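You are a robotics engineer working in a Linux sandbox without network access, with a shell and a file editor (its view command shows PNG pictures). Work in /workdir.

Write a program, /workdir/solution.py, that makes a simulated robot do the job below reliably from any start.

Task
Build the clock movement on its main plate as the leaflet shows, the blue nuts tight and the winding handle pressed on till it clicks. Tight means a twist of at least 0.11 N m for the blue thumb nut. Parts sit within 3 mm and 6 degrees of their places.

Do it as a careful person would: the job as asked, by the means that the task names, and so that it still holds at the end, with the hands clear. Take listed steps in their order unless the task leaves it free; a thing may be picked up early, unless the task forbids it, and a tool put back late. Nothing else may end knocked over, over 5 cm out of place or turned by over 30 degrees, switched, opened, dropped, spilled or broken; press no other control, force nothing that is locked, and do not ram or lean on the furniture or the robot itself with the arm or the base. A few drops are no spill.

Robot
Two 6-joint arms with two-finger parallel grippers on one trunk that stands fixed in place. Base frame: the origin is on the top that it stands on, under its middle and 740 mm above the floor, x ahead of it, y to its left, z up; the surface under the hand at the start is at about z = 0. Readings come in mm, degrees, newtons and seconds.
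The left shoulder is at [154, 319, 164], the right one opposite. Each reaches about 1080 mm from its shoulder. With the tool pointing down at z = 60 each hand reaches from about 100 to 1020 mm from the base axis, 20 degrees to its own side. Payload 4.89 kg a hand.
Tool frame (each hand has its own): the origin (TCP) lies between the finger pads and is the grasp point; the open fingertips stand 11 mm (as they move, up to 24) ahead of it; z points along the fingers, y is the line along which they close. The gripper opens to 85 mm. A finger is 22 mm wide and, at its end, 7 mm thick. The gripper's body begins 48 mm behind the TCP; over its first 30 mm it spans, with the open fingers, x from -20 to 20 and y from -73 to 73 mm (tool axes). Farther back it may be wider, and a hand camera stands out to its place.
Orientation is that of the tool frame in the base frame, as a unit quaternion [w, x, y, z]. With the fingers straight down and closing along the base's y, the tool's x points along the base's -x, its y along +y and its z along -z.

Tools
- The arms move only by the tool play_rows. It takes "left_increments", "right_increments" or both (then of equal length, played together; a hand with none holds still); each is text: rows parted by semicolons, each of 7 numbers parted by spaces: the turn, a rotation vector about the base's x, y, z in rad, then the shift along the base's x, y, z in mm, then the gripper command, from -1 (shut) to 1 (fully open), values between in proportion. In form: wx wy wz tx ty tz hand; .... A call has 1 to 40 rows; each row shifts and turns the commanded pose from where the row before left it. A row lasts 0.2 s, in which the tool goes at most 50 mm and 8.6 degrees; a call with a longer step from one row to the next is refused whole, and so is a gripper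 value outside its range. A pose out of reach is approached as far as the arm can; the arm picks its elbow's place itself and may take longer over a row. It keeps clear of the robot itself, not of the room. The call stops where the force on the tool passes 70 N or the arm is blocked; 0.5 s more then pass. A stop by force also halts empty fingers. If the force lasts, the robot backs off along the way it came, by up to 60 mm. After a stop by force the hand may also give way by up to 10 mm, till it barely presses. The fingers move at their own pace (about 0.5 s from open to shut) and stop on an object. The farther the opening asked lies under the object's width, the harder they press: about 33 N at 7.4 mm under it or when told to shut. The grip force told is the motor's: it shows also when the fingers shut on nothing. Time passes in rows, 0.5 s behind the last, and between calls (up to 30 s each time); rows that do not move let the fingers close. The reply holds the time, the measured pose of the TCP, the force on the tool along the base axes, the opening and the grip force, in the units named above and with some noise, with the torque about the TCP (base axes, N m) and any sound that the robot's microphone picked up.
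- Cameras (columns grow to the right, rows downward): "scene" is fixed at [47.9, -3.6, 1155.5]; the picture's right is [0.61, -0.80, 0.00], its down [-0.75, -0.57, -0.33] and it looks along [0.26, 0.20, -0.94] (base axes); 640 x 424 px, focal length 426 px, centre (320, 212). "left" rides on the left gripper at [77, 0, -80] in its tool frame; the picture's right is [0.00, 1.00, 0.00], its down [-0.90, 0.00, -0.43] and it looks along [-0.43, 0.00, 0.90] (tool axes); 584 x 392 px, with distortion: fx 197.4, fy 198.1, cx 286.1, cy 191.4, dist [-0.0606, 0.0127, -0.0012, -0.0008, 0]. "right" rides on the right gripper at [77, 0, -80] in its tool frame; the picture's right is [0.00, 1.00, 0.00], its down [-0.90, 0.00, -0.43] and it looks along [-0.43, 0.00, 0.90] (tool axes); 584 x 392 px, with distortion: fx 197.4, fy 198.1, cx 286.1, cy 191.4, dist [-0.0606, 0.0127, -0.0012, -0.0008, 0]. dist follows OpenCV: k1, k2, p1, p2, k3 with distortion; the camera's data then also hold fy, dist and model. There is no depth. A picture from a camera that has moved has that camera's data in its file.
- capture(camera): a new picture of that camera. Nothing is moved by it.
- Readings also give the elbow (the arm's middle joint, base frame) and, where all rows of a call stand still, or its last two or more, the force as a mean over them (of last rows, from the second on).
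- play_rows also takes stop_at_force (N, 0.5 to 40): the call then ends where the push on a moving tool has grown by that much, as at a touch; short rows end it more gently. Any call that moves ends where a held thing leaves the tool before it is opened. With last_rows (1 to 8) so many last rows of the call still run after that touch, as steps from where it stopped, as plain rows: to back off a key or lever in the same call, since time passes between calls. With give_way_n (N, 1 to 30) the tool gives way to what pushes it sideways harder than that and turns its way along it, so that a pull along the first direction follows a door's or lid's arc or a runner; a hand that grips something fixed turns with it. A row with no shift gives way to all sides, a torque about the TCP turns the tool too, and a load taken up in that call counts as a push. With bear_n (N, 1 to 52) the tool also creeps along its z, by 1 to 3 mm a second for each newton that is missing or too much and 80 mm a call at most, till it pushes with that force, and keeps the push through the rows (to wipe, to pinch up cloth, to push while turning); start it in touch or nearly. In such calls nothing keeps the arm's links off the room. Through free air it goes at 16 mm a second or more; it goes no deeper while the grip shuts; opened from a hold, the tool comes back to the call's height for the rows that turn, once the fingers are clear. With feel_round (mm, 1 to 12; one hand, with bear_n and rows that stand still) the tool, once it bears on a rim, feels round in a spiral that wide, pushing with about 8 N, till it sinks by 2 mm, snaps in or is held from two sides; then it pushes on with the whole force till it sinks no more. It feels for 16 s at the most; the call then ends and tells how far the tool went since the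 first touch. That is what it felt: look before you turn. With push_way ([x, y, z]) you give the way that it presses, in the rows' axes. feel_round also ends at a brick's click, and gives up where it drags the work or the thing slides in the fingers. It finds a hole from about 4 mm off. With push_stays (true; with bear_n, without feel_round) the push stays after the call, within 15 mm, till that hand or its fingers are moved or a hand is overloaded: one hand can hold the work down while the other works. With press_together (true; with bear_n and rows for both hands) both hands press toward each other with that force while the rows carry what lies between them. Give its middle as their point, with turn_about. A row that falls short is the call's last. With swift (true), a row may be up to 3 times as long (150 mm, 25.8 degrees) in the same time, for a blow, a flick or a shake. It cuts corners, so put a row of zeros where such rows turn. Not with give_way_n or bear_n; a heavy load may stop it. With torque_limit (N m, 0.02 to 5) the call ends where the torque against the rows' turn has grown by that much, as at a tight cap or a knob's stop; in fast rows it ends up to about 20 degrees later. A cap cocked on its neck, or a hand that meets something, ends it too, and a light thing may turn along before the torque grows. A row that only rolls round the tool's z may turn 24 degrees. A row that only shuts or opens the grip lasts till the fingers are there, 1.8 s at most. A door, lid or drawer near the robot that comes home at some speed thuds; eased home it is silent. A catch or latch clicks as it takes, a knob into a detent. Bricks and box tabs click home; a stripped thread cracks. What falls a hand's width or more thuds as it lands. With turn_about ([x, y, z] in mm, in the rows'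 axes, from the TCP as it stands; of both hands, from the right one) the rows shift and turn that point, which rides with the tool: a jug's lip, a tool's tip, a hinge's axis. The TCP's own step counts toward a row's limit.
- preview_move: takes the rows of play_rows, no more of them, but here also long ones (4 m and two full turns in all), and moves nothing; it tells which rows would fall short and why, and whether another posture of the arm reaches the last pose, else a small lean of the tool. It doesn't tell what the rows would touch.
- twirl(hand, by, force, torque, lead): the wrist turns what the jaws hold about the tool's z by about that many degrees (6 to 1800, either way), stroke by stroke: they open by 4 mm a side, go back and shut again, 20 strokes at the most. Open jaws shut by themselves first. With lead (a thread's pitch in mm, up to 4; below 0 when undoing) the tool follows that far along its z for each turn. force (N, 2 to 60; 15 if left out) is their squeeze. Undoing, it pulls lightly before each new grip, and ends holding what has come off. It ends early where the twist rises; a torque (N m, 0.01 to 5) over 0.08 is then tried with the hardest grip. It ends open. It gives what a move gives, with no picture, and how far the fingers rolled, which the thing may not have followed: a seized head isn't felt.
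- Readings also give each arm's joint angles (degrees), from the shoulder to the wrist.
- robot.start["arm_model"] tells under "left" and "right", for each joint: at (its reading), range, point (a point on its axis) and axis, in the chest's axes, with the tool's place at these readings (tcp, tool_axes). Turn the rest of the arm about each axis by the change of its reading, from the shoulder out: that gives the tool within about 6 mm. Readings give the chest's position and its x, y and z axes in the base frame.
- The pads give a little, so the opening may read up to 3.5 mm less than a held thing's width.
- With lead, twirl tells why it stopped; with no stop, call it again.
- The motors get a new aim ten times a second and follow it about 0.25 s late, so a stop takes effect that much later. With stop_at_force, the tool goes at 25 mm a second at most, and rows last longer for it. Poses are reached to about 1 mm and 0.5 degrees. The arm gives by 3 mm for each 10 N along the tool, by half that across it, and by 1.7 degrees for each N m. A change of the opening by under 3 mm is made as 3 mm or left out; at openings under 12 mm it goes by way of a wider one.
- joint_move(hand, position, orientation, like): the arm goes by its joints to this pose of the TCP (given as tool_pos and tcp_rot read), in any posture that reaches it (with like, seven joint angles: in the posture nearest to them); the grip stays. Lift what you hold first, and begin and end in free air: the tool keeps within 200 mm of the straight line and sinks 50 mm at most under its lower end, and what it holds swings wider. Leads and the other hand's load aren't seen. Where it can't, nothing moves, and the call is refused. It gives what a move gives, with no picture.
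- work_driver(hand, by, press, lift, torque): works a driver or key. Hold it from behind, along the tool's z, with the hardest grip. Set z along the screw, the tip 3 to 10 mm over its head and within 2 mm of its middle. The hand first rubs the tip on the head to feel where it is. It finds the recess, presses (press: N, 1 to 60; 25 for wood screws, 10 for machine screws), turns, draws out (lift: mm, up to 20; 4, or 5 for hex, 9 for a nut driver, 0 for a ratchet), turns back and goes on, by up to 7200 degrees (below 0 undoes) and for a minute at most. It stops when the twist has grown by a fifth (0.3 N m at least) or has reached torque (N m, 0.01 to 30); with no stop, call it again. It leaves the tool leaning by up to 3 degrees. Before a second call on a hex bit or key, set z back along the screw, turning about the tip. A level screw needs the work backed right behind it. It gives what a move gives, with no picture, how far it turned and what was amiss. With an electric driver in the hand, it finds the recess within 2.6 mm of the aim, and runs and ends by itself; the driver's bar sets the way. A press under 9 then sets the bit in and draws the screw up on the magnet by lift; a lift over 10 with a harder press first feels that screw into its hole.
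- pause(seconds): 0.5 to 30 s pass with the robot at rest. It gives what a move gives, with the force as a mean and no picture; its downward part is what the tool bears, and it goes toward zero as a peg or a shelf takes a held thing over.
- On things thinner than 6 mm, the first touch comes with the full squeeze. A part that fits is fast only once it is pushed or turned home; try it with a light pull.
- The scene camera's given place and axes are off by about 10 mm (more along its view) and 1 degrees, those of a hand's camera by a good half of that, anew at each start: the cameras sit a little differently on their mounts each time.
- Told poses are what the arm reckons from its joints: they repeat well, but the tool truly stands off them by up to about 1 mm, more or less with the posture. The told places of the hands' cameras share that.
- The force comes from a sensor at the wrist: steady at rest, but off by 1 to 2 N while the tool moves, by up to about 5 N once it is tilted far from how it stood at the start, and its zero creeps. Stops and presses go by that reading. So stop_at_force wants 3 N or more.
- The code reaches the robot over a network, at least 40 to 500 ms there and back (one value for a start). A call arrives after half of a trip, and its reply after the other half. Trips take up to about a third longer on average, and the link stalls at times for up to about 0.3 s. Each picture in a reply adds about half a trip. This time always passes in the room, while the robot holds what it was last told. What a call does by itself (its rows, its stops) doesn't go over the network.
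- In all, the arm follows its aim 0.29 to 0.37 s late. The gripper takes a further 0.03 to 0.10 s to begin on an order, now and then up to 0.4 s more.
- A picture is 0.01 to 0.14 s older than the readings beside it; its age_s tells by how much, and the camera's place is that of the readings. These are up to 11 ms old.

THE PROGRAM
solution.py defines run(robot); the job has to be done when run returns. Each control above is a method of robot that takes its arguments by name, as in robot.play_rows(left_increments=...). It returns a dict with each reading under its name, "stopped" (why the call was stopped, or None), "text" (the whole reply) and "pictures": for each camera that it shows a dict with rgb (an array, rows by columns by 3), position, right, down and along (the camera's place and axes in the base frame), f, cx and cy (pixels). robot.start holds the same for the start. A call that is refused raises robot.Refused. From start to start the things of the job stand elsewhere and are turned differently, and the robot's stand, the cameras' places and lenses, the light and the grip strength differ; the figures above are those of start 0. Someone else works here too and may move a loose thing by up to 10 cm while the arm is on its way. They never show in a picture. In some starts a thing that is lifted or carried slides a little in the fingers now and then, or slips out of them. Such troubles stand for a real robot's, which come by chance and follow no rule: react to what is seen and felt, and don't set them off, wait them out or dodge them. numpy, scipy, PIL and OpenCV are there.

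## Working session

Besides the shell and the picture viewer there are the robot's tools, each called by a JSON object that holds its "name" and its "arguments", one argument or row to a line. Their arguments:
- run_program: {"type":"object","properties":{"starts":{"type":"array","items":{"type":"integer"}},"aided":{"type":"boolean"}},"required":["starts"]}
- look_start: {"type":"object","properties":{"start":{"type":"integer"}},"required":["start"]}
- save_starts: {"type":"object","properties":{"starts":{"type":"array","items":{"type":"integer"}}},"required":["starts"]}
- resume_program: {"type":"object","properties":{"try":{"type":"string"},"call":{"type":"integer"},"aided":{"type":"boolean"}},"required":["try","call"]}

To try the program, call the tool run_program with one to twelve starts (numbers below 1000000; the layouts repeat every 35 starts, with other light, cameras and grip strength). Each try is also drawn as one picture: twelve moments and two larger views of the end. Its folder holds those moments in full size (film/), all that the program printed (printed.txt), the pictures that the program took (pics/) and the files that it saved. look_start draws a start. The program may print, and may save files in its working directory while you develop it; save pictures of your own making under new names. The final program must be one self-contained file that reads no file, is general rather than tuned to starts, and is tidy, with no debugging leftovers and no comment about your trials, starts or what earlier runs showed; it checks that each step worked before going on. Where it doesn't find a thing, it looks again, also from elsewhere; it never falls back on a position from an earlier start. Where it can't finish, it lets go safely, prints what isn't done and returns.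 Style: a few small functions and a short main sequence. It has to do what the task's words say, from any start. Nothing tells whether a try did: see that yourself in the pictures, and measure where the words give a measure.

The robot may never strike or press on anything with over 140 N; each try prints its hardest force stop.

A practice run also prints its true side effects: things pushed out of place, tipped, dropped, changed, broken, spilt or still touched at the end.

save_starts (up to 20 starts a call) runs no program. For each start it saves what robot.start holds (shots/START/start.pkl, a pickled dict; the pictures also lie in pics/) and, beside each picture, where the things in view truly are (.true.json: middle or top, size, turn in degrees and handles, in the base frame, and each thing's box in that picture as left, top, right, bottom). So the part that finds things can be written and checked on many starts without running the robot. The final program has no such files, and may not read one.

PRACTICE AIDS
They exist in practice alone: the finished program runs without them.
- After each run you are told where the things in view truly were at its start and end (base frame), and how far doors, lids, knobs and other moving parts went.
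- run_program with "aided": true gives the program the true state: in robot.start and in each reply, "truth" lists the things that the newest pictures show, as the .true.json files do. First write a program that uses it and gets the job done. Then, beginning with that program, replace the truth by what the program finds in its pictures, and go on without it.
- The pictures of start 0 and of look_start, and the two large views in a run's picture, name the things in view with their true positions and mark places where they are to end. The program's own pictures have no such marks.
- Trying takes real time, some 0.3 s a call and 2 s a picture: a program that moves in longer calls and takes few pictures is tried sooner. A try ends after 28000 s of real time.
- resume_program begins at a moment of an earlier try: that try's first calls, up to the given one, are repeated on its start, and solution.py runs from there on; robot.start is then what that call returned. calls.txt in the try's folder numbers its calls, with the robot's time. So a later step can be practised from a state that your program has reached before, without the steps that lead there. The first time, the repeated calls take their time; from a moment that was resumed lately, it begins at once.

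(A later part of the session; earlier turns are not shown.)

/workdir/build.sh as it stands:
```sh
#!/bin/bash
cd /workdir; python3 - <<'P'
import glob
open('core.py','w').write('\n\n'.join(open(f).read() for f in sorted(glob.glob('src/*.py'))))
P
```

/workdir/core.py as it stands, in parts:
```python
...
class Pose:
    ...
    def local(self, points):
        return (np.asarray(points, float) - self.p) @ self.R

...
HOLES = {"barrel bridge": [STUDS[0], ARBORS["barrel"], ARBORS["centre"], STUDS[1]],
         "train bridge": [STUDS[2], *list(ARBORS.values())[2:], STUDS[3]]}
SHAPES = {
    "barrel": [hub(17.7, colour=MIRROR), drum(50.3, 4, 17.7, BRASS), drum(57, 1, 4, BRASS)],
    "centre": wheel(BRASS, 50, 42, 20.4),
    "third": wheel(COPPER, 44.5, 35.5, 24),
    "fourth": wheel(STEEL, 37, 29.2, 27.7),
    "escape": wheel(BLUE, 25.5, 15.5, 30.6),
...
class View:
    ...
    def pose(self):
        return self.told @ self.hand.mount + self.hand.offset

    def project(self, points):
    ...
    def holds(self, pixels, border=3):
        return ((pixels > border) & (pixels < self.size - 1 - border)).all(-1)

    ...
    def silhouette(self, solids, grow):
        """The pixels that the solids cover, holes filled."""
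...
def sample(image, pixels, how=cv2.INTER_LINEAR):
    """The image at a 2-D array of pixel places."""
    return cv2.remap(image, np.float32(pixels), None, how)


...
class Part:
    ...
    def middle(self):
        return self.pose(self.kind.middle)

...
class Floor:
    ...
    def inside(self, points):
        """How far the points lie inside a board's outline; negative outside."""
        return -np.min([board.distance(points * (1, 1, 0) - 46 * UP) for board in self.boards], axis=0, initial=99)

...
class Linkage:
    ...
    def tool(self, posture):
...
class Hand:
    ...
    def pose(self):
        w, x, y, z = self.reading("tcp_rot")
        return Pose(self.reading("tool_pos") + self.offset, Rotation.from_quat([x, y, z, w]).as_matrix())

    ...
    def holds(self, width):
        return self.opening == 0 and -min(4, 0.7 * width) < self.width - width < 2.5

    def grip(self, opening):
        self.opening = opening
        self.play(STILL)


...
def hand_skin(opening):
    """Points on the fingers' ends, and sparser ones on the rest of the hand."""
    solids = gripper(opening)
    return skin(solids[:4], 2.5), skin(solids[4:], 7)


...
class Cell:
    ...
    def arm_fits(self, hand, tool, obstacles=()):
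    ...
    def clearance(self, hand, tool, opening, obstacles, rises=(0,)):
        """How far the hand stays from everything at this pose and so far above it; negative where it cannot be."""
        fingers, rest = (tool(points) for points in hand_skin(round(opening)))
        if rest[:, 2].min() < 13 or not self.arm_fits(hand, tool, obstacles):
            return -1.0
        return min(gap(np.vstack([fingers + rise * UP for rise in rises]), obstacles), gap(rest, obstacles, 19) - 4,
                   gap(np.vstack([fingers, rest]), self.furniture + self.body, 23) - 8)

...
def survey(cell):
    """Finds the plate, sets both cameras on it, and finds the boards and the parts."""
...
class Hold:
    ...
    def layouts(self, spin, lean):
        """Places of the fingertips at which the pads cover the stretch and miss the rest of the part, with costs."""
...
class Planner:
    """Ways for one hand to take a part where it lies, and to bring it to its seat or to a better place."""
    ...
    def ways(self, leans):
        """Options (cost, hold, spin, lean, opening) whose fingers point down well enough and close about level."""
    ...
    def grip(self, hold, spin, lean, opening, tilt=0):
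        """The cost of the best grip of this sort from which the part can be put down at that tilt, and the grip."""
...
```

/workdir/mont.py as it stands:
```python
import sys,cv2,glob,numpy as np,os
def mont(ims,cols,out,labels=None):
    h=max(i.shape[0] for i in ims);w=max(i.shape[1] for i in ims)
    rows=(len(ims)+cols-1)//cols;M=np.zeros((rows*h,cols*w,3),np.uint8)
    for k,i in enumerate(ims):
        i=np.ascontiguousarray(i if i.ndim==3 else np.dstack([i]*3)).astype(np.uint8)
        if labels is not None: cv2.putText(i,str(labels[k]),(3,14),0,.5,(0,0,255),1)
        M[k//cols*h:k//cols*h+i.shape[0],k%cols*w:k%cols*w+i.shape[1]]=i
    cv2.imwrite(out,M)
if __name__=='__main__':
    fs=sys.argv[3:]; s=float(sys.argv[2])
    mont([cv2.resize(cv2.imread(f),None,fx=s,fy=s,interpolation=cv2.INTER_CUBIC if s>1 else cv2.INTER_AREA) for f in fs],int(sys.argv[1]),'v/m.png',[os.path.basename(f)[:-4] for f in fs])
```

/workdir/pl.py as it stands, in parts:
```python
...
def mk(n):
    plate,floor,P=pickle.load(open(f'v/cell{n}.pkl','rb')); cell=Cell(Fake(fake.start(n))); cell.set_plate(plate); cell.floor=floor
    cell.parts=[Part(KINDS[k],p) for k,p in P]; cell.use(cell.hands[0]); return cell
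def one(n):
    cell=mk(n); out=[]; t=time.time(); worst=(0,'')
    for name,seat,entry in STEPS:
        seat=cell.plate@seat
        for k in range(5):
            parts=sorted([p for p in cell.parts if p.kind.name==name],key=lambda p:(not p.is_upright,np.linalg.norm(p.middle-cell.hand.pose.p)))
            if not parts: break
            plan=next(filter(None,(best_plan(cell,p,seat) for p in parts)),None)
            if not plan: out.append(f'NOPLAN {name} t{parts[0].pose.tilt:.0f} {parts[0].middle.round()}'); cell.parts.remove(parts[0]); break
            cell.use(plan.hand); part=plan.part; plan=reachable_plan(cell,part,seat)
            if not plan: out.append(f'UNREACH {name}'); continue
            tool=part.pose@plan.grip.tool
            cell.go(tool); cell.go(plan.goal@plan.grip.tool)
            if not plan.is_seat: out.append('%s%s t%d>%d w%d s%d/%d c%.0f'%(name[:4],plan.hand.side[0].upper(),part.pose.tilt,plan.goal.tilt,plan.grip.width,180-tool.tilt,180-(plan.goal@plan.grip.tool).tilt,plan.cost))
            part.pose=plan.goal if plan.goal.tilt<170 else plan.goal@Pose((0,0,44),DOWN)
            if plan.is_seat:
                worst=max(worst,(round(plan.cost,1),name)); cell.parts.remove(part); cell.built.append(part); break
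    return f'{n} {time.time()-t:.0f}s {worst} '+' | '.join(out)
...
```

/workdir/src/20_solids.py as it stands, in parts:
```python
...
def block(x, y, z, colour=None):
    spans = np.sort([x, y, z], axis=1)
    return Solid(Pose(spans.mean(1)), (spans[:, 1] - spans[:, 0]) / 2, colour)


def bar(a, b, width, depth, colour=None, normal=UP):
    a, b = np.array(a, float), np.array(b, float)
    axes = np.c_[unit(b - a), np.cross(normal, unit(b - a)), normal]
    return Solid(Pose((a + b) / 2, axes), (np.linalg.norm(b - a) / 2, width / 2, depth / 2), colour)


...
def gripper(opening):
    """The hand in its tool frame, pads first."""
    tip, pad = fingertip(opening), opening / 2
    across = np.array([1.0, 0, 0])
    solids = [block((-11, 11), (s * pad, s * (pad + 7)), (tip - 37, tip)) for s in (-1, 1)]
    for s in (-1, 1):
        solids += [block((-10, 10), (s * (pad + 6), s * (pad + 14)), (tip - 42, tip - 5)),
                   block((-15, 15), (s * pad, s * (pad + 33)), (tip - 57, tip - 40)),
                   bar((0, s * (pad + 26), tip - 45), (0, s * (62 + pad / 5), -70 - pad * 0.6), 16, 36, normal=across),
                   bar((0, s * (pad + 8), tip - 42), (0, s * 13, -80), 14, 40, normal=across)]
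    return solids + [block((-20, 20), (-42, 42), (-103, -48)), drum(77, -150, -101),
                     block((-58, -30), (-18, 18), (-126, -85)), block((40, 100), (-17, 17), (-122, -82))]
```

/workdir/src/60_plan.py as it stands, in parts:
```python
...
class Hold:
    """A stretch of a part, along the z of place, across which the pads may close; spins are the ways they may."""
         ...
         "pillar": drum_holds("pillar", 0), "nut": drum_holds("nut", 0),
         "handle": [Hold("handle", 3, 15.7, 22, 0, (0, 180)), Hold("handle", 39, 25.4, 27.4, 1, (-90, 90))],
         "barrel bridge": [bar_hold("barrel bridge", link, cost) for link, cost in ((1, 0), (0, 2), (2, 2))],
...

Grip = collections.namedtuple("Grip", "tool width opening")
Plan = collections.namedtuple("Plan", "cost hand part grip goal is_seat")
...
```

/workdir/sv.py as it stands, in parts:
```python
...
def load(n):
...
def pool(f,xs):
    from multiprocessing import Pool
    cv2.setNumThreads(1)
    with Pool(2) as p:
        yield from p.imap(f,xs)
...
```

```bash
cd /workdir; export OMP_NUM_THREADS=1 OPENBLAS_NUM_THREADS=1; timeout 550 python3 pl.py 34 0 8 1
```

```text
34 361s (np.float64(2.8), 'fork') nutL t89>90 w17 s15/0 c10 | nutL t90>90 w17 s0/0 c7 | nutL t90>90 w17 s0/0 c7 | nutL t90>90 w17 s0/0 c7 | nutL t90>90 w17 s0/0 c7 | nutL t90>90 w17 s0/0 c7 | nutL t90>90 w17 s9/9 c7 | nutL t90>90 w17 s0/0 c7 | nutL t90>90 w17 s9/9 c7 | nutL t90>90 w17 s0/0 c7 | nutL t90>90 w17 s9/9 c7 | nutL t90>90 w17 s0/0 c7 | nutL t90>90 w17 s9/9 c7 | nutL t90>90 w17 s0/0 c7 | nutL t90>90 w17 s9/9 c7 | nutL t90>90 w17 s0/0 c7 | nutL t90>90 w17 s9/9 c7 | nutL t90>90 w17 s0/0 c7 | nutL t90>90 w17 s9/9 c7 | nutL t90>90 w17 s0/0 c7 | NOPLAN ratchet t0 [534. 314.   6.] | NOPLAN handle t91 [380.  51.   6.]
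0 63s (np.float64(4.1), 'nut') UNREACH barrel | barrR t0>0 w11 s49/50 c5 | thirR t55>0 w11 s27/30 c5 | pillL t79>90 w11 s43/30 c12 | pillL t90>90 w11 s9/9 c7 | pillL t90>90 w11 s9/9 c7 | pillL t90>90 w11 s9/9 c7 | pillL t90>90 w11 s9/9 c7 | pillL t90>90 w11 s9/9 c7 | pillL t90>90 w11 s9/9 c7 | pillL t90>90 w11 s9/9 c7 | pillL t90>90 w11 s9/9 c7 | pillL t90>90 w11 s9/9 c7 | NOPLAN nut t0 [156. 163.   6.] | ratcL t25>0 w12 s5/19 c4
8 255s (np.float64(2.6), 'fork') centL t46>0 w11 s16/30 c3 | UNREACH fourth | fourR t0>0 w11 s40/39 c4 | escaL t73>72 w11 s14/1 c10 | escaL t72>0 w25 s31/40 c6 | nutL t87>90 w17 s16/9 c9 | nutL t90>90 w17 s0/0 c7 | nutL t90>90 w17 s0/0 c7 | nutL t90>90 w17 s0/0 c7 | nutL t90>90 w17 s0/0 c7 | nutL t90>90 w17 s0/0 c7 | nutL t90>90 w17 s0/0 c7 | nutL t90>90 w17 s0/0 c7 | nutL t90>90 w17 s0/0 c7 | nutL t90>90 w17 s0/0 c7 | nutL t90>90 w17 s0/0 c7 | nutL t90>90 w17 s0/0 c7 | nutL t90>90 w17 s0/0 c7 | nutL t90>90 w17 s0/0 c7 | nutL t90>90 w17 s0/0 c7 | nutL t90>90 w17 s0/0 c7 | nutL t90>90 w17 s0/0 c7 | nutL t90>90 w17 s0/0 c7 | nutL t90>90 w17 s0/0 c7 | nutL t90>90 w17 s0/0 c7 | NOPLAN handle t117 [387. -33.  10.]
1 62s (np.float64(3.2), 'fork') pillR t88>90 w11 s8/9 c7 | pillL t90>90 w11 s0/0 c7 | pillL t90>90 w11 s0/0 c7 | pillL t90>90 w11 s0/0 c7 | pillL t90>90 w11 s0/0 c7 | NOPLAN nut t0 [373.  -2.   7.] | NOPLAN nut t0 [434. -81.   7.] | NOPLAN nut t11 [370. 125.   7.] | NOPLAN handle t102 [129. -13.   6.]
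```

```bash
cd /workdir; export OMP_NUM_THREADS=1 OPENBLAS_NUM_THREADS=1; cat > t1.py <<'E'
from pl import *
cell=mk(1); part=min((p for p in cell.parts if p.kind.name=='nut'),key=lambda p:np.hypot(p.middle[0]-373,p.middle[1]+2))
print(part.pose.p,part.pose.R, cell.floor.inside(part.pose.p), cell.floor.gap(part.pose.p))
h=cell.hands[1]; P=Planner(cell,h,part)
for cost,hold,spin,lean,op in list(P.ways([0]))[:8]:
    tips,costs=hold.layouts(0,lean); print(hold.bottom,hold.top,hold.width,len(tips),tips[costs.argmin()],tips.min(0),tips.max(0))
    c,g=P.grip(hold,spin,lean,op); print(c,g and g.tool.p)
    if g:
        T=part.pose@g.tool; f,r=(T(p) for p in hand_skin(round(op))); print(T.p,f[:,2].min(),r[:,2].min(),cell.arm_fits(h,T,P.obstacles),cell.clearance(h,T,op,P.obstacles,RISES))
E
python3 t1.py
```

```text
[372.52  -2.18   0.66] [[ 1.  0. -0.]
 [-0.  1. -0.]
 [ 0.  0.  1.]] -22.110778798640794 0.6592545262060012
4.300000000000001 13.0 17.5 507 [0.  0.  1.8] [-9.   0.  -9.7] [9.  0.  9.3]
inf [ 0.    0.   26.33]
[372.52  -2.18  26.99] 3.0492007470512377 8.049200807231223 True -1.0
4.300000000000001 13.0 17.5 507 [0.  0.  1.8] [-9.   0.  -9.7] [9.  0.  9.3]
inf [ 0.    0.   26.33]
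[372.52  -2.18  26.99] 2.766406749284087 7.766406803637722 True -1.0
4.300000000000001 13.0 17.5 507 [0.  0.  1.8] [-9.   0.  -9.7] [9.  0.  9.3]
inf [ 0.    0.   26.33]
[372.52  -2.18  26.99] 3.0492007466185136 8.049200800244833 True -1.0
4.300000000000001 13.0 17.5 507 [0.  0.  1.8] [-9.   0.  -9.7] [9.  0.  9.3]
inf [ 0.    0.   26.33]
[372.52  -2.18  26.99] 2.766406748514047 7.766406796988647 True -1.0
4.300000000000001 13.0 17.5 507 [0.  0.  1.8] [-9.   0.  -9.7] [9.  0.  9.3]
inf [-3.9  -2.25 26.33]
[368.62  -4.43  26.99] 3.049200743575028 8.04920078699314 True -1.0
4.300000000000001 13.0 17.5 507 [0.  0.  1.8] [-9.   0.  -9.7] [9.  0.  9.3]
inf [-2.6  -1.5  26.33]
[369.92  -3.68  26.99] 2.766406746647551 7.766406785939655 True -1.0
4.300000000000001 13.0 17.5 507 [0.  0.  1.8] [-9.   0.  -9.7] [9.  0.  9.3]
inf [-4.24 -4.24 27.83]
[368.27  -6.42  28.49] 4.549200744860428 9.549200775111451 True -1.0
4.300000000000001 13.0 17.5 507 [0.  0.  1.8] [-9.   0.  -9.7] [9.  0.  9.3]
inf [-2.12 -2.12 27.83]
[370.4   -4.3   28.49] 4.266406749655104 9.26640677708702 True -1.0
```

```bash
cd /workdir; export OMP_NUM_THREADS=1 OPENBLAS_NUM_THREADS=1; python3 - <<'E'
import re
s=open('src/20_solids.py').read()
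old=s[s.index("    solids = [block((-11, 11), (s * pad, s * (pad + 7))"):s.index("    return solids + [block((-20, 20), (-42")]
new='''    solids = [block((-half, half), (s * (pad + inner), s * (pad + outer)), (tip - 37 - back, tip - back))
              for half, inner, outer, back in ((11, 0, 7, 0), (10, 6, 14, 5)) for s in (-1, 1)]
    for s in (-1, 1):
        solids += [block((-15, 15), (s * pad, s * (pad + 33)), (tip - 57, tip - 40)),
                   bar((0, s * (pad + 26), tip - 45), (0, s * (62 + pad / 5), -70 - pad * 0.6), 16, 36, normal=across),
                   bar((0, s * (pad + 8), tip - 42), (0, s * 13, -80), 14, 40, normal=across)]
'''
open('src/20_solids.py','w').write(s.replace(old,new))
E
./build.sh; timeout 550 python3 pl.py 34 0 8 1
```

```text
34 27s (np.float64(2.8), 'fork') nutL t0>90 w17 s50/39 c12 | nutR t89>90 w17 s19/19 c8 | nutR t90>90 w17 s0/0 c6 | nutR t90>90 w17 s0/0 c7 | nutR t90>90 w17 s0/0 c6 | nutR t90>90 w17 s0/0 c6 | nutR t90>90 w17 s0/0 c6 | nutR t90>90 w17 s0/0 c6 | nutR t90>90 w17 s0/0 c7 | nutR t90>90 w17 s0/0 c6 | nutR t90>90 w17 s0/0 c6 | NOPLAN handle t91 [380.  51.   6.]
0 49s (np.float64(3.2), 'fork') UNREACH barrel | barrR t0>0 w11 s49/50 c5 | thirR t55>0 w11 s27/30 c5 | pillR t79>90 w11 s9/19 c8 | pillR t90>90 w11 s0/0 c6 | pillR t90>180 w11 s40/50 c6 | pillR t67>90 w11 s2/19 c8 | pillR t90>0 w11 s39/50 c7 | traiR t0>0 w10 s30/30 c3 | traiR t0>0 w10 s19/19 c5 | ratcR t25>0 w12 s4/30 c5
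8 36s (np.float64(2.6), 'fork') centL t46>0 w11 s16/30 c3 | UNREACH fourth | fourR t0>0 w11 s40/39 c4 | escaR t73>72 w11 s14/1 c8 | escaL t72>0 w11 s34/39 c6 | nutL t87>90 w17 s12/9 c6 | nutL t90>90 w17 s0/0 c6 | nutL t90>90 w17 s0/0 c6 | nutL t90>0 w17 s59/30 c6 | nutL t18>0 w17 s10/9 c5 | NOPLAN handle t117 [387. -33.  10.]
1 37s (np.float64(3.2), 'fork') pillR t88>0 w11 s48/39 c5 | nutL t0>90 w17 s39/50 c13 | nutL t90>90 w17 s0/0 c6 | nutL t90>90 w17 s0/0 c6 | nutL t90>90 w17 s0/0 c6 | nutL t90>90 w17 s0/0 c6 | nutL t90>90 w17 s0/0 c6 | nutL t90>90 w17 s0/0 c6 | nutL t90>90 w17 s0/0 c6 | nutL t90>90 w17 s0/0 c6 | nutL t90>90 w17 s0/0 c6 | nutL t90>90 w17 s0/0 c6 | handL t102>98 w39 s7/11 c9 | handL t98>0 w39 s48/50 c8
```

```bash
cd /workdir; export OMP_NUM_THREADS=1 OPENBLAS_NUM_THREADS=1; python3 - <<'E'
s=open('src/60_plan.py').read()
old=s[s.index("RESTS = "):s.index("Grip = collections")]
new='''LYING = collections.defaultdict(lambda: 72, nut=90, pillar=90, handle=98)
RESTS = {name: {0: 0} if name in HOLES else {0: 0, LYING[name]: 9, -LYING[name]: 9} for name in SHAPES}
RESTS["pillar"].update({180: 0, -180: 0})

'''
s=s.replace(old,new)
s=s.replace('''Hold("handle", 39, 25.4, 27.4, 1, (-90, 90))],''','''Hold("handle", 39, 25.4, 27.4, 1, (-90, 90)),
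                    Hold("handle", 10.3, 0, 15.7, 1, (-90, 90))],''')
open('src/60_plan.py','w').write(s)
s=open('pl.py').read()
s=s.replace("out.append('%s%s t%d>%d w%d s%d/%d c%.0f'%(name[:4],","out.append('%s%s t%d>%d w%d s%d/%d c%.0f'%(name[:4]+'@%d,%d'%tuple(part.middle[:2]),")
s=s.replace("worst=max(worst,(round(plan.cost,1),name))","worst=max(worst,(round(float(plan.cost),1),name))")
open('pl.py','w').write(s)
E
./build.sh; timeout 570 python3 pl.py 34 0 8 1 2 3 4 5 6 7 9 10 11 12 13 14 15 16
```

```text
34 26s (2.8, 'fork') nut@221,-5L t0>90 w17 s50/39 c17 | nut@380,-112R t89>90 w17 s19/19 c13 | nut@439,-200R t90>90 w17 s0/0 c11 | nut@463,-422R t90>90 w17 s0/0 c12 | nut@478,-332R t90>90 w17 s0/0 c11 | nut@463,-431R t90>90 w17 s0/0 c11 | nut@475,-338R t90>90 w17 s0/0 c11 | nut@439,-200R t90>90 w17 s0/0 c11 | nut@463,-422R t90>90 w17 s0/0 c12 | nut@478,-332R t90>90 w17 s0/0 c11 | nut@463,-431R t90>90 w17 s0/0 c11 | NOPLAN handle t91 [380.  51.   6.]
0 48s (3.2, 'fork') UNREACH barrel | barr@126,312R t0>0 w11 s49/50 c5 | thir@201,-22R t55>0 w11 s27/30 c5 | pill@374,107R t79>90 w11 s9/19 c13 | pill@71,208R t90>0 w11 s39/50 c7 | pill@521,-35R t67>90 w11 s2/19 c13 | pill@472,-337R t90>0 w11 s39/50 c7 | trai@227,-227R t0>0 w10 s30/30 c3 | trai@131,67R t0>0 w10 s19/19 c5 | ratc@501,347R t25>0 w12 s4/30 c5
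8 38s (2.4, 'fork') cent@349,98L t46>0 w11 s16/30 c3 | UNREACH fourth | four@152,324R t0>0 w11 s40/39 c4 | esca@204,100R t73>0 w11 s35/40 c10 | nut@383,-100R t87>90 w17 s12/9 c12 | nut@118,173R t90>0 w17 s50/39 c8 | nut@502,92R t18>0 w17 s10/9 c5 | hand@387,-32R t117>98 w10 s3/21 c13 | hand@118,173R t98>98 w10 s1/1 c12 | hand@130,62R t98>98 w10 s1/1 c12 | hand@100,191R t98>0 w39 s48/50 c8
1 46s (3.2, 'fork') pill@322,201R t88>0 w11 s48/39 c5 | nut@372,-2L t0>90 w17 s39/50 c18 | nut@259,-179L t90>0 w17 s59/30 c7 | NOPLAN nut t11 [370. 125.   7.] | hand@128,-12L t102>98 w10 s2/1 c12 | hand@259,-179L t98>0 w39 s48/50 c8
2 26s (7.7, 'fork') barr@411,404L t13>0 w11 s3/9 c3 | pill@281,-34L t0>0 w11 s19/19 c3 | nut@385,186L t90>90 w17 s0/0 c12 | nut@113,-148L t90>90 w17 s0/0 c11 | nut@80,-247R t90>0 w17 s59/30 c6 | hand@167,-8R t101>98 w10 s2/1 c12 | hand@98,160R t98>0 w39 s58/39 c7
3 15s (2.8, 'fork') cent@198,-8R t45>0 w11 s15/30 c3 | hand@451,-80L t102>98 w10 s2/1 c12 | hand@104,-168L t98>0 w39 s48/50 c8
4 46s (4.2, 'fork') four@204,-245L t63>0 w11 s33/30 c3 | trai@148,-628R t0>0 w10 s30/30 c4 | UNREACH nut | nut@176,-357R t0>0 w17 s49/50 c6 | hand@385,-420R t100>98 w10 s4/1 c13 | hand@447,-710R t98>98 w10 s1/1 c12 | hand@443,-596R t98>98 w10 s1/1 c12 | hand@444,-713R t98>98 w10 s1/1 c12 | hand@446,-602R t98>98 w10 s1/1 c12
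5 18s (2.7, 'fork') cent@174,-116L t45>0 w11 s15/30 c3 | NOPLAN pillar t89 [518.   2.   7.] | nut@237,-6L t88>90 w17 s1/0 c12 | nut@142,34L t90>90 w17 s0/0 c11 | nut@106,-103L t90>90 w17 s0/0 c11 | nut@94,-232R t90>0 w17 s59/30 c6 | hand@435,-113R t103>98 w10 s3/1 c12 | hand@370,102R t98>0 w39 s48/50 c7
6 18s (2.8, 'fork') thir@199,22L t55>0 w11 s25/30 c4 | pill@465,109L t69>0 w11 s29/39 c4 | NOPLAN nut t89 [519.   3.   9.] | hand@432,-108R t101>0 w39 s51/50 c13
7 36s (2.9, 'fork') barr@195,333R t10>0 w11 s0/9 c3 | nut@375,122L t0>0 w17 s40/39 c6 | nut@209,102L t89>0 w17 s59/30 c9 | ratc@281,407R t17>0 w12 s2/19 c4 | hand@424,-70R t100>98 w10 s2/1 c12 | hand@457,-278L t98>0 w39 s48/50 c8
9 25s (3.0, 'train bridge') bala@335,9R t53>0 w40 s23/30 c3 | pill@326,-41R t46>0 w11 s3/50 c6 | NOPLAN pillar t89 [321. 161.   7.] | trai@193,-241R t0>0 w10 s30/30 c4 | nut@326,63R t87>90 w17 s7/9 c12 | nut@249,257L t90>0 w17 s50/39 c10 | NOPLAN nut t91 [465. -27.   9.] | NOPLAN handle t103 [84.  8.  5.]
10 35s (3.1, 'fork') thir@182,396R t55>0 w11 s25/30 c3 | UNREACH fourth | esca@464,195L t56>0 w11 s26/30 c5 | pill@389,149L t74>0 w11 s34/39 c5 | ratc@531,323R t0>72 w28 s59/11 c24 | ratc@96,231R t72>0 w12 s21/50 c5 | hand@428,158R t98>98 w10 s8/1 c13 | hand@434,-116L t98>0 w39 s48/50 c8
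11 26s (2.8, 'fork') bala@200,140L t65>0 w40 s15/50 c4 | pill@298,-69L t89>0 w11 s39/50 c7 | hand@467,-49L t80>98 w39 s4/17 c14 | hand@280,-236R t98>98 w10 s1/1 c12 | hand@451,-314L t98>0 w39 s48/50 c8
12 16s (3.2, 'fork') thir@308,105L t40>0 w11 s10/30 c3 | hand@439,-83L t101>0 w39 s51/50 c9
13 78s (2.6, 'fork') fork@397,14L t68>0 w11 s18/50 c5 | pill@347,-170R t89>0 w11 s39/50 c8 | pill@180,-130L t89>180 w11 s50/40 c5 | nut@513,70L t0>0 w17 s39/39 c8 | nut@382,-101L t58>0 w17 s21/39 c7 | NOPLAN nut t0 [ 288. -137.   13.] | hand@126,-240L t102>0 w39 s52/50 c10
14 31s (3.1, 'nut') NOPLAN nut t0 [523. 294.   7.] | hand@186,68L t100>98 w39 s0/1 c12 | hand@124,-154L t98>98 w10 s1/1 c12 | hand@76,-247L t98>0 w39 s48/50 c8
15 17s (2.7, 'fork') pill@254,102R t86>0 w11 s36/50 c5 | NOPLAN nut t91 [ 516. -137.    8.] | hand@386,-72R t82>0 w39 s33/50 c8
16 53s (3.1, 'fork') cent@188,152R t37>0 w11 s2/39 c4 | thir@150,-27R t54>0 w11 s18/40 c6 | pill@143,119R t89>180 w11 s50/40 c6 | NOPLAN nut t0 [284. 127.  12.] | hand@337,118R t117>98 w10 s7/11 c12 | hand@98,225R t98>0 w39 s48/50 c9
```

```bash
cd /workdir; export OMP_NUM_THREADS=1 OPENBLAS_NUM_THREADS=1; timeout 570 python3 pd.py 34,nut,221,-5 34,handle,380,51 1,nut,372,-2 1,nut,370,125 5,pillar,518,2 6,nut,519,3 9,pillar,321,161 9,nut,465,-27 9,handle,84,8 13,nut,288,-137 14,nut,523,294 16,nut,284,127
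```

```text
34,nut,221,-5 [221.  -5.  13.] [-0.  0.  1.] bottom 6.4 []
   left {'low': 56, 'furn': 8, 'fingers': 98, 'rest': 350, 'arm': 252} 4 [(15.0, 17.5, 180.0, 40.0, 23.5, -90.0, 40.0), (15.7, 17.5, 180.0, 50.0, 27.5, -90.0, 50.0), (15.8, 17.5, 180.0, 50.0, 23.5, -90.0, 50.0)]
   right {'low': 46, 'furn': 8, 'fingers': 98, 'rest': 346, 'arm': 266} 4 [(15.0, 17.5, 180.0, 40.0, 23.5, -90.0, 40.0), (15.7, 17.5, 180.0, 50.0, 27.5, -90.0, 50.0), (15.8, 17.5, 180.0, 50.0, 23.5, -90.0, 50.0)]
34,handle,380,51 [380.  51.   6.] [-0.57 -0.82 -0.02] bottom -0.0 []
   left {'floor/own': 112} 0 []
   right {'floor/own': 112} 0 []
1,nut,372,-2 [373.  -2.   7.] [-0. -0.  1.] bottom 0.7 []
   left {'arm': 214, 'rest': 130, 'fingers': 270, 'floor/own': 122, 'low': 22} 10 [(14.9, 17.5, 0.0, 40.0, 27.5, -90.0, 40.0), (14.9, 17.5, 345.0, 40.0, 27.5, -90.0, 40.0), (15.7, 17.5, 180.0, -40.0, 27.5, 90.0, 40.0)]
   right {'arm': 222, 'rest': 118, 'fingers': 274, 'floor/own': 122, 'low': 22} 10 [(14.9, 17.5, 0.0, 40.0, 27.5, -90.0, 40.0), (15.1, 17.5, 345.0, 40.0, 27.5, -90.0, 40.0), (15.7, 17.5, 165.0, -40.0, 27.5, 90.0, 40.0)]
1,nut,370,125 [370. 125.   7.] [ 0.2  -0.01  0.98] bottom -0.4 [('pillar', 41), ('pillar', 67)]
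   left {'arm': 148, 'floor/own': 230, 'rest': 300, 'fingers': 58, 'low': 16} 0 []
   right {'arm': 132, 'floor/own': 230, 'rest': 322, 'fingers': 54, 'low': 14} 0 []
5,pillar,518,2 [518.   2.   7.] [0.44 0.9  0.02] bottom 0.4 []
   left {'arm': 32, 'furn': 44, 'floor/own': 104, 'low': 4} 0 []
   right {'arm': 36, 'furn': 42, 'floor/own': 104, 'low': 2} 0 []
6,nut,519,3 [519.   3.   9.] [ 1.   -0.04  0.02] bottom 0.0 []
   left {'arm': 28, 'floor/own': 88, 'furn': 52} 0 []
   right {'arm': 28, 'floor/own': 88, 'furn': 52} 0 []
9,pillar,321,161 [321. 161.   7.] [-1.   -0.01  0.02] bottom 0.3 [('third', 46)]
   left {'floor/own': 192} 0 []
   right {'floor/own': 192} 0 []
9,nut,465,-27 [465. -27.   9.] [ 1.   -0.06 -0.02] bottom -0.2 [('pillar', 57)]
   left {'arm': 28, 'floor/own': 80, 'furn': 48} 0 []
   right {'arm': 28, 'floor/own': 80, 'furn': 48} 0 []
9,handle,84,8 [84.  8.  5.] [-0.07 -0.97 -0.22] bottom -0.3 []
   left {'floor/own': 36, 'furn': 50, 'arm': 8, 'low': 2} 0 []
   right {'floor/own': 36, 'furn': 52, 'arm': 8} 0 []
13,nut,288,-137 [ 288. -137.   13.] [ 0. -0.  1.] bottom 6.3 [('pillar', 58)]
   left {'low': 72, 'rest': 413, 'fingers': 129, 'arm': 154} 0 []
   right {'low': 46, 'rest': 402, 'arm': 254, 'fingers': 66} 0 []
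14,nut,523,294 [523. 294.   7.] [ 0. -0.  1.] bottom 0.2 [('fork', 58)]
   left {'arm': 248, 'floor/own': 144, 'furn': 358, 'low': 18} 0 []
   right {'arm': 315, 'low': 14, 'floor/own': 144, 'furn': 295} 0 []
16,nut,284,127 [284. 127.  12.] [-0.  0.  1.] bottom 5.9 [('handle', 34)]
   left {'arm': 328, 'rest': 158, 'fingers': 250, 'low': 32} 0 []
   right {'arm': 218, 'rest': 225, 'fingers': 269, 'low': 56} 0 []
```

View /workdir/v/m.png

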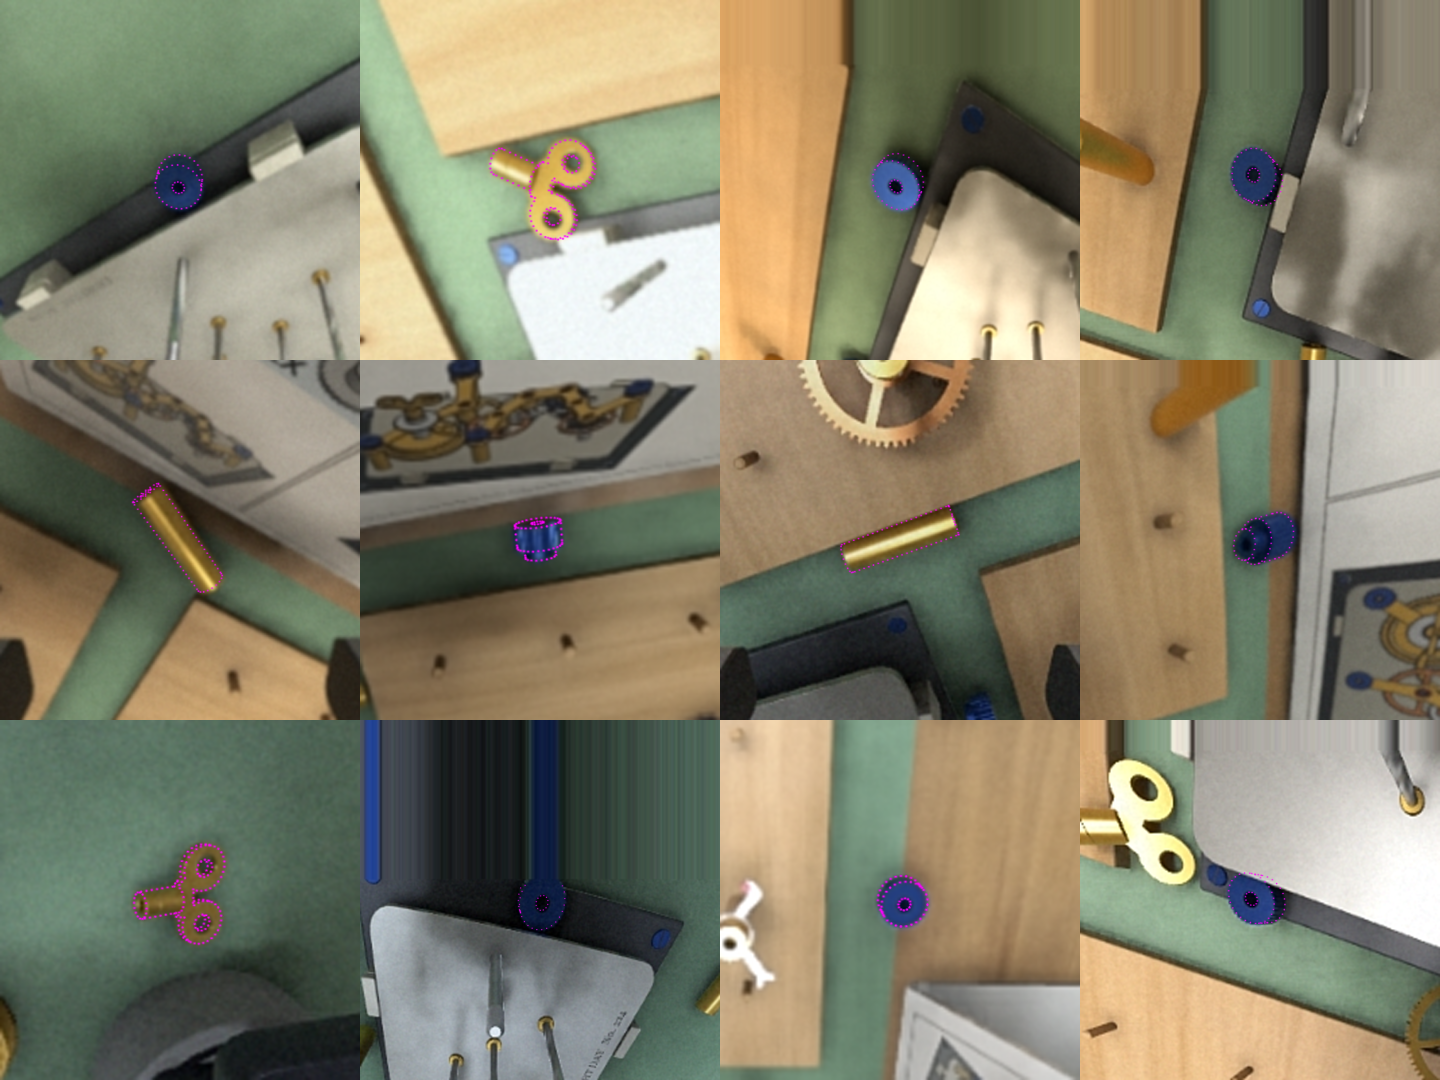

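```bash
cd /workdir; export OMP_NUM_THREADS=1 OPENBLAS_NUM_THREADS=1; cat > t1.py <<'E'
from dv import *
for n in range(35):
    f=sorted(glob.glob(f'runs/0[12]*_start{n}/survey.pkl'))[-1]; d=pickle.load(open(f,'rb')); plate=pickle.load(open(f'v/cell{n}.pkl','rb'))[0]
    L=[t for t in d['truth'] if 'leaflet' in t['name']]
    if n<1: print(L)
    print(n,plate.p.round(1),[(plate.local(t['centre']).round(0).tolist(),t['size']) for t in L][:1])
E
python3 t1.py | cut -c1-400 | head -40
```

```text
[]
0 [292.3  70.6   0. ] []
1 [291.4  69.3   0. ] []
2 [292.2  70.5   0. ] []
3 [292.3 -29.9   0. ] []
4 [ 292.4 -329.5    0. ] [([23.0, 341.0, 133.0], [420.0, 193.0, 265.0])]
5 [ 291.3 -131.     0. ] []
6 [292.3 -29.9   0. ] []
7 [292.4  70.1   0. ] []
8 [291.9 -30.1   0. ] []
9 [242.1  20.2   0. ] []
10 [292.9  69.7   0. ] []
11 [292.3  69.9   0. ] []
12 [291.5 -28.7   0. ] []
13 [292.1 -29.8   0. ] [([-17.0, 347.0, 133.0], [420.0, 193.0, 265.0])]
14 [291.4  70.3   0. ] []
15 [291.6 -30.3   0. ] []
16 [241.1  20.9   0. ] []
17 [291.7 -29.7   0. ] []
18 [291.5  69.6   0. ] []
19 [241.5 -79.9   0. ] []
20 [292.5 -29.7   0. ] []
21 [291.2 -29.9   0. ] []
22 [241.2  20.1   0. ] []
23 [291.8 -29.5   0. ] []
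24 [292.4 -30.2   0. ] []
25 [ 291.6 -329.4    0. ] [([0.0, 340.0, 132.0], [420.0, 193.0, 265.0])]
26 [292.6 -30.1   0. ] []
27 [292.1  70.    0. ] []
28 [291.7 -29.7   0. ] []
29 [291.6 -29.7   0. ] []
30 [241.7  69.7   0. ] []
31 [292.  69.   0.] []
32 [291.5 -30.3   0. ] []
33 [292.  -30.9   0. ] []
34 [291.4 -29.4   0. ] []
```

```bash
cd /workdir; export OMP_NUM_THREADS=1 OPENBLAS_NUM_THREADS=1; cat > t1.py <<'E'
from sv import *
def one(n):
    d=load(n); x,y=np.meshgrid(np.arange(-330,330,1.),np.arange(280,200,-1.)); G=d.plate(np.dstack([x,y,0*x]))
    tot=np.zeros((*x.shape,3)); W=np.zeros(x.shape)
    for v in d.views:
        px=v.project(G); w=np.exp(-np.sum((G-v.pose.p)**2,-1)/70**2)*v.holds(px)*(sample(np.uint8(v.silhouette(v.own_hand,3)),px)==0)*(v.pose.local(G)[...,2]>20)
        tot+=w[...,None]*sample(v.rgb,px); W+=w
    im=np.uint8(tot/(W[...,None]+1e-30))[...,::-1].copy()
    im[42,::4]=(0,0,255); im[::3,90]=im[::3,570]=(0,0,255); cv2.putText(im,str(n),(2,70),0,.6,(0,0,0),2); return im
I=list(pool(one,range(35)))+[np.zeros((80,660,3),np.uint8)]
cv2.imwrite('v/m.png',np.hstack([np.vstack(I[:18]),np.vstack(I[18:])]))
E
python3 t1.py
```

```text
(no output)
```

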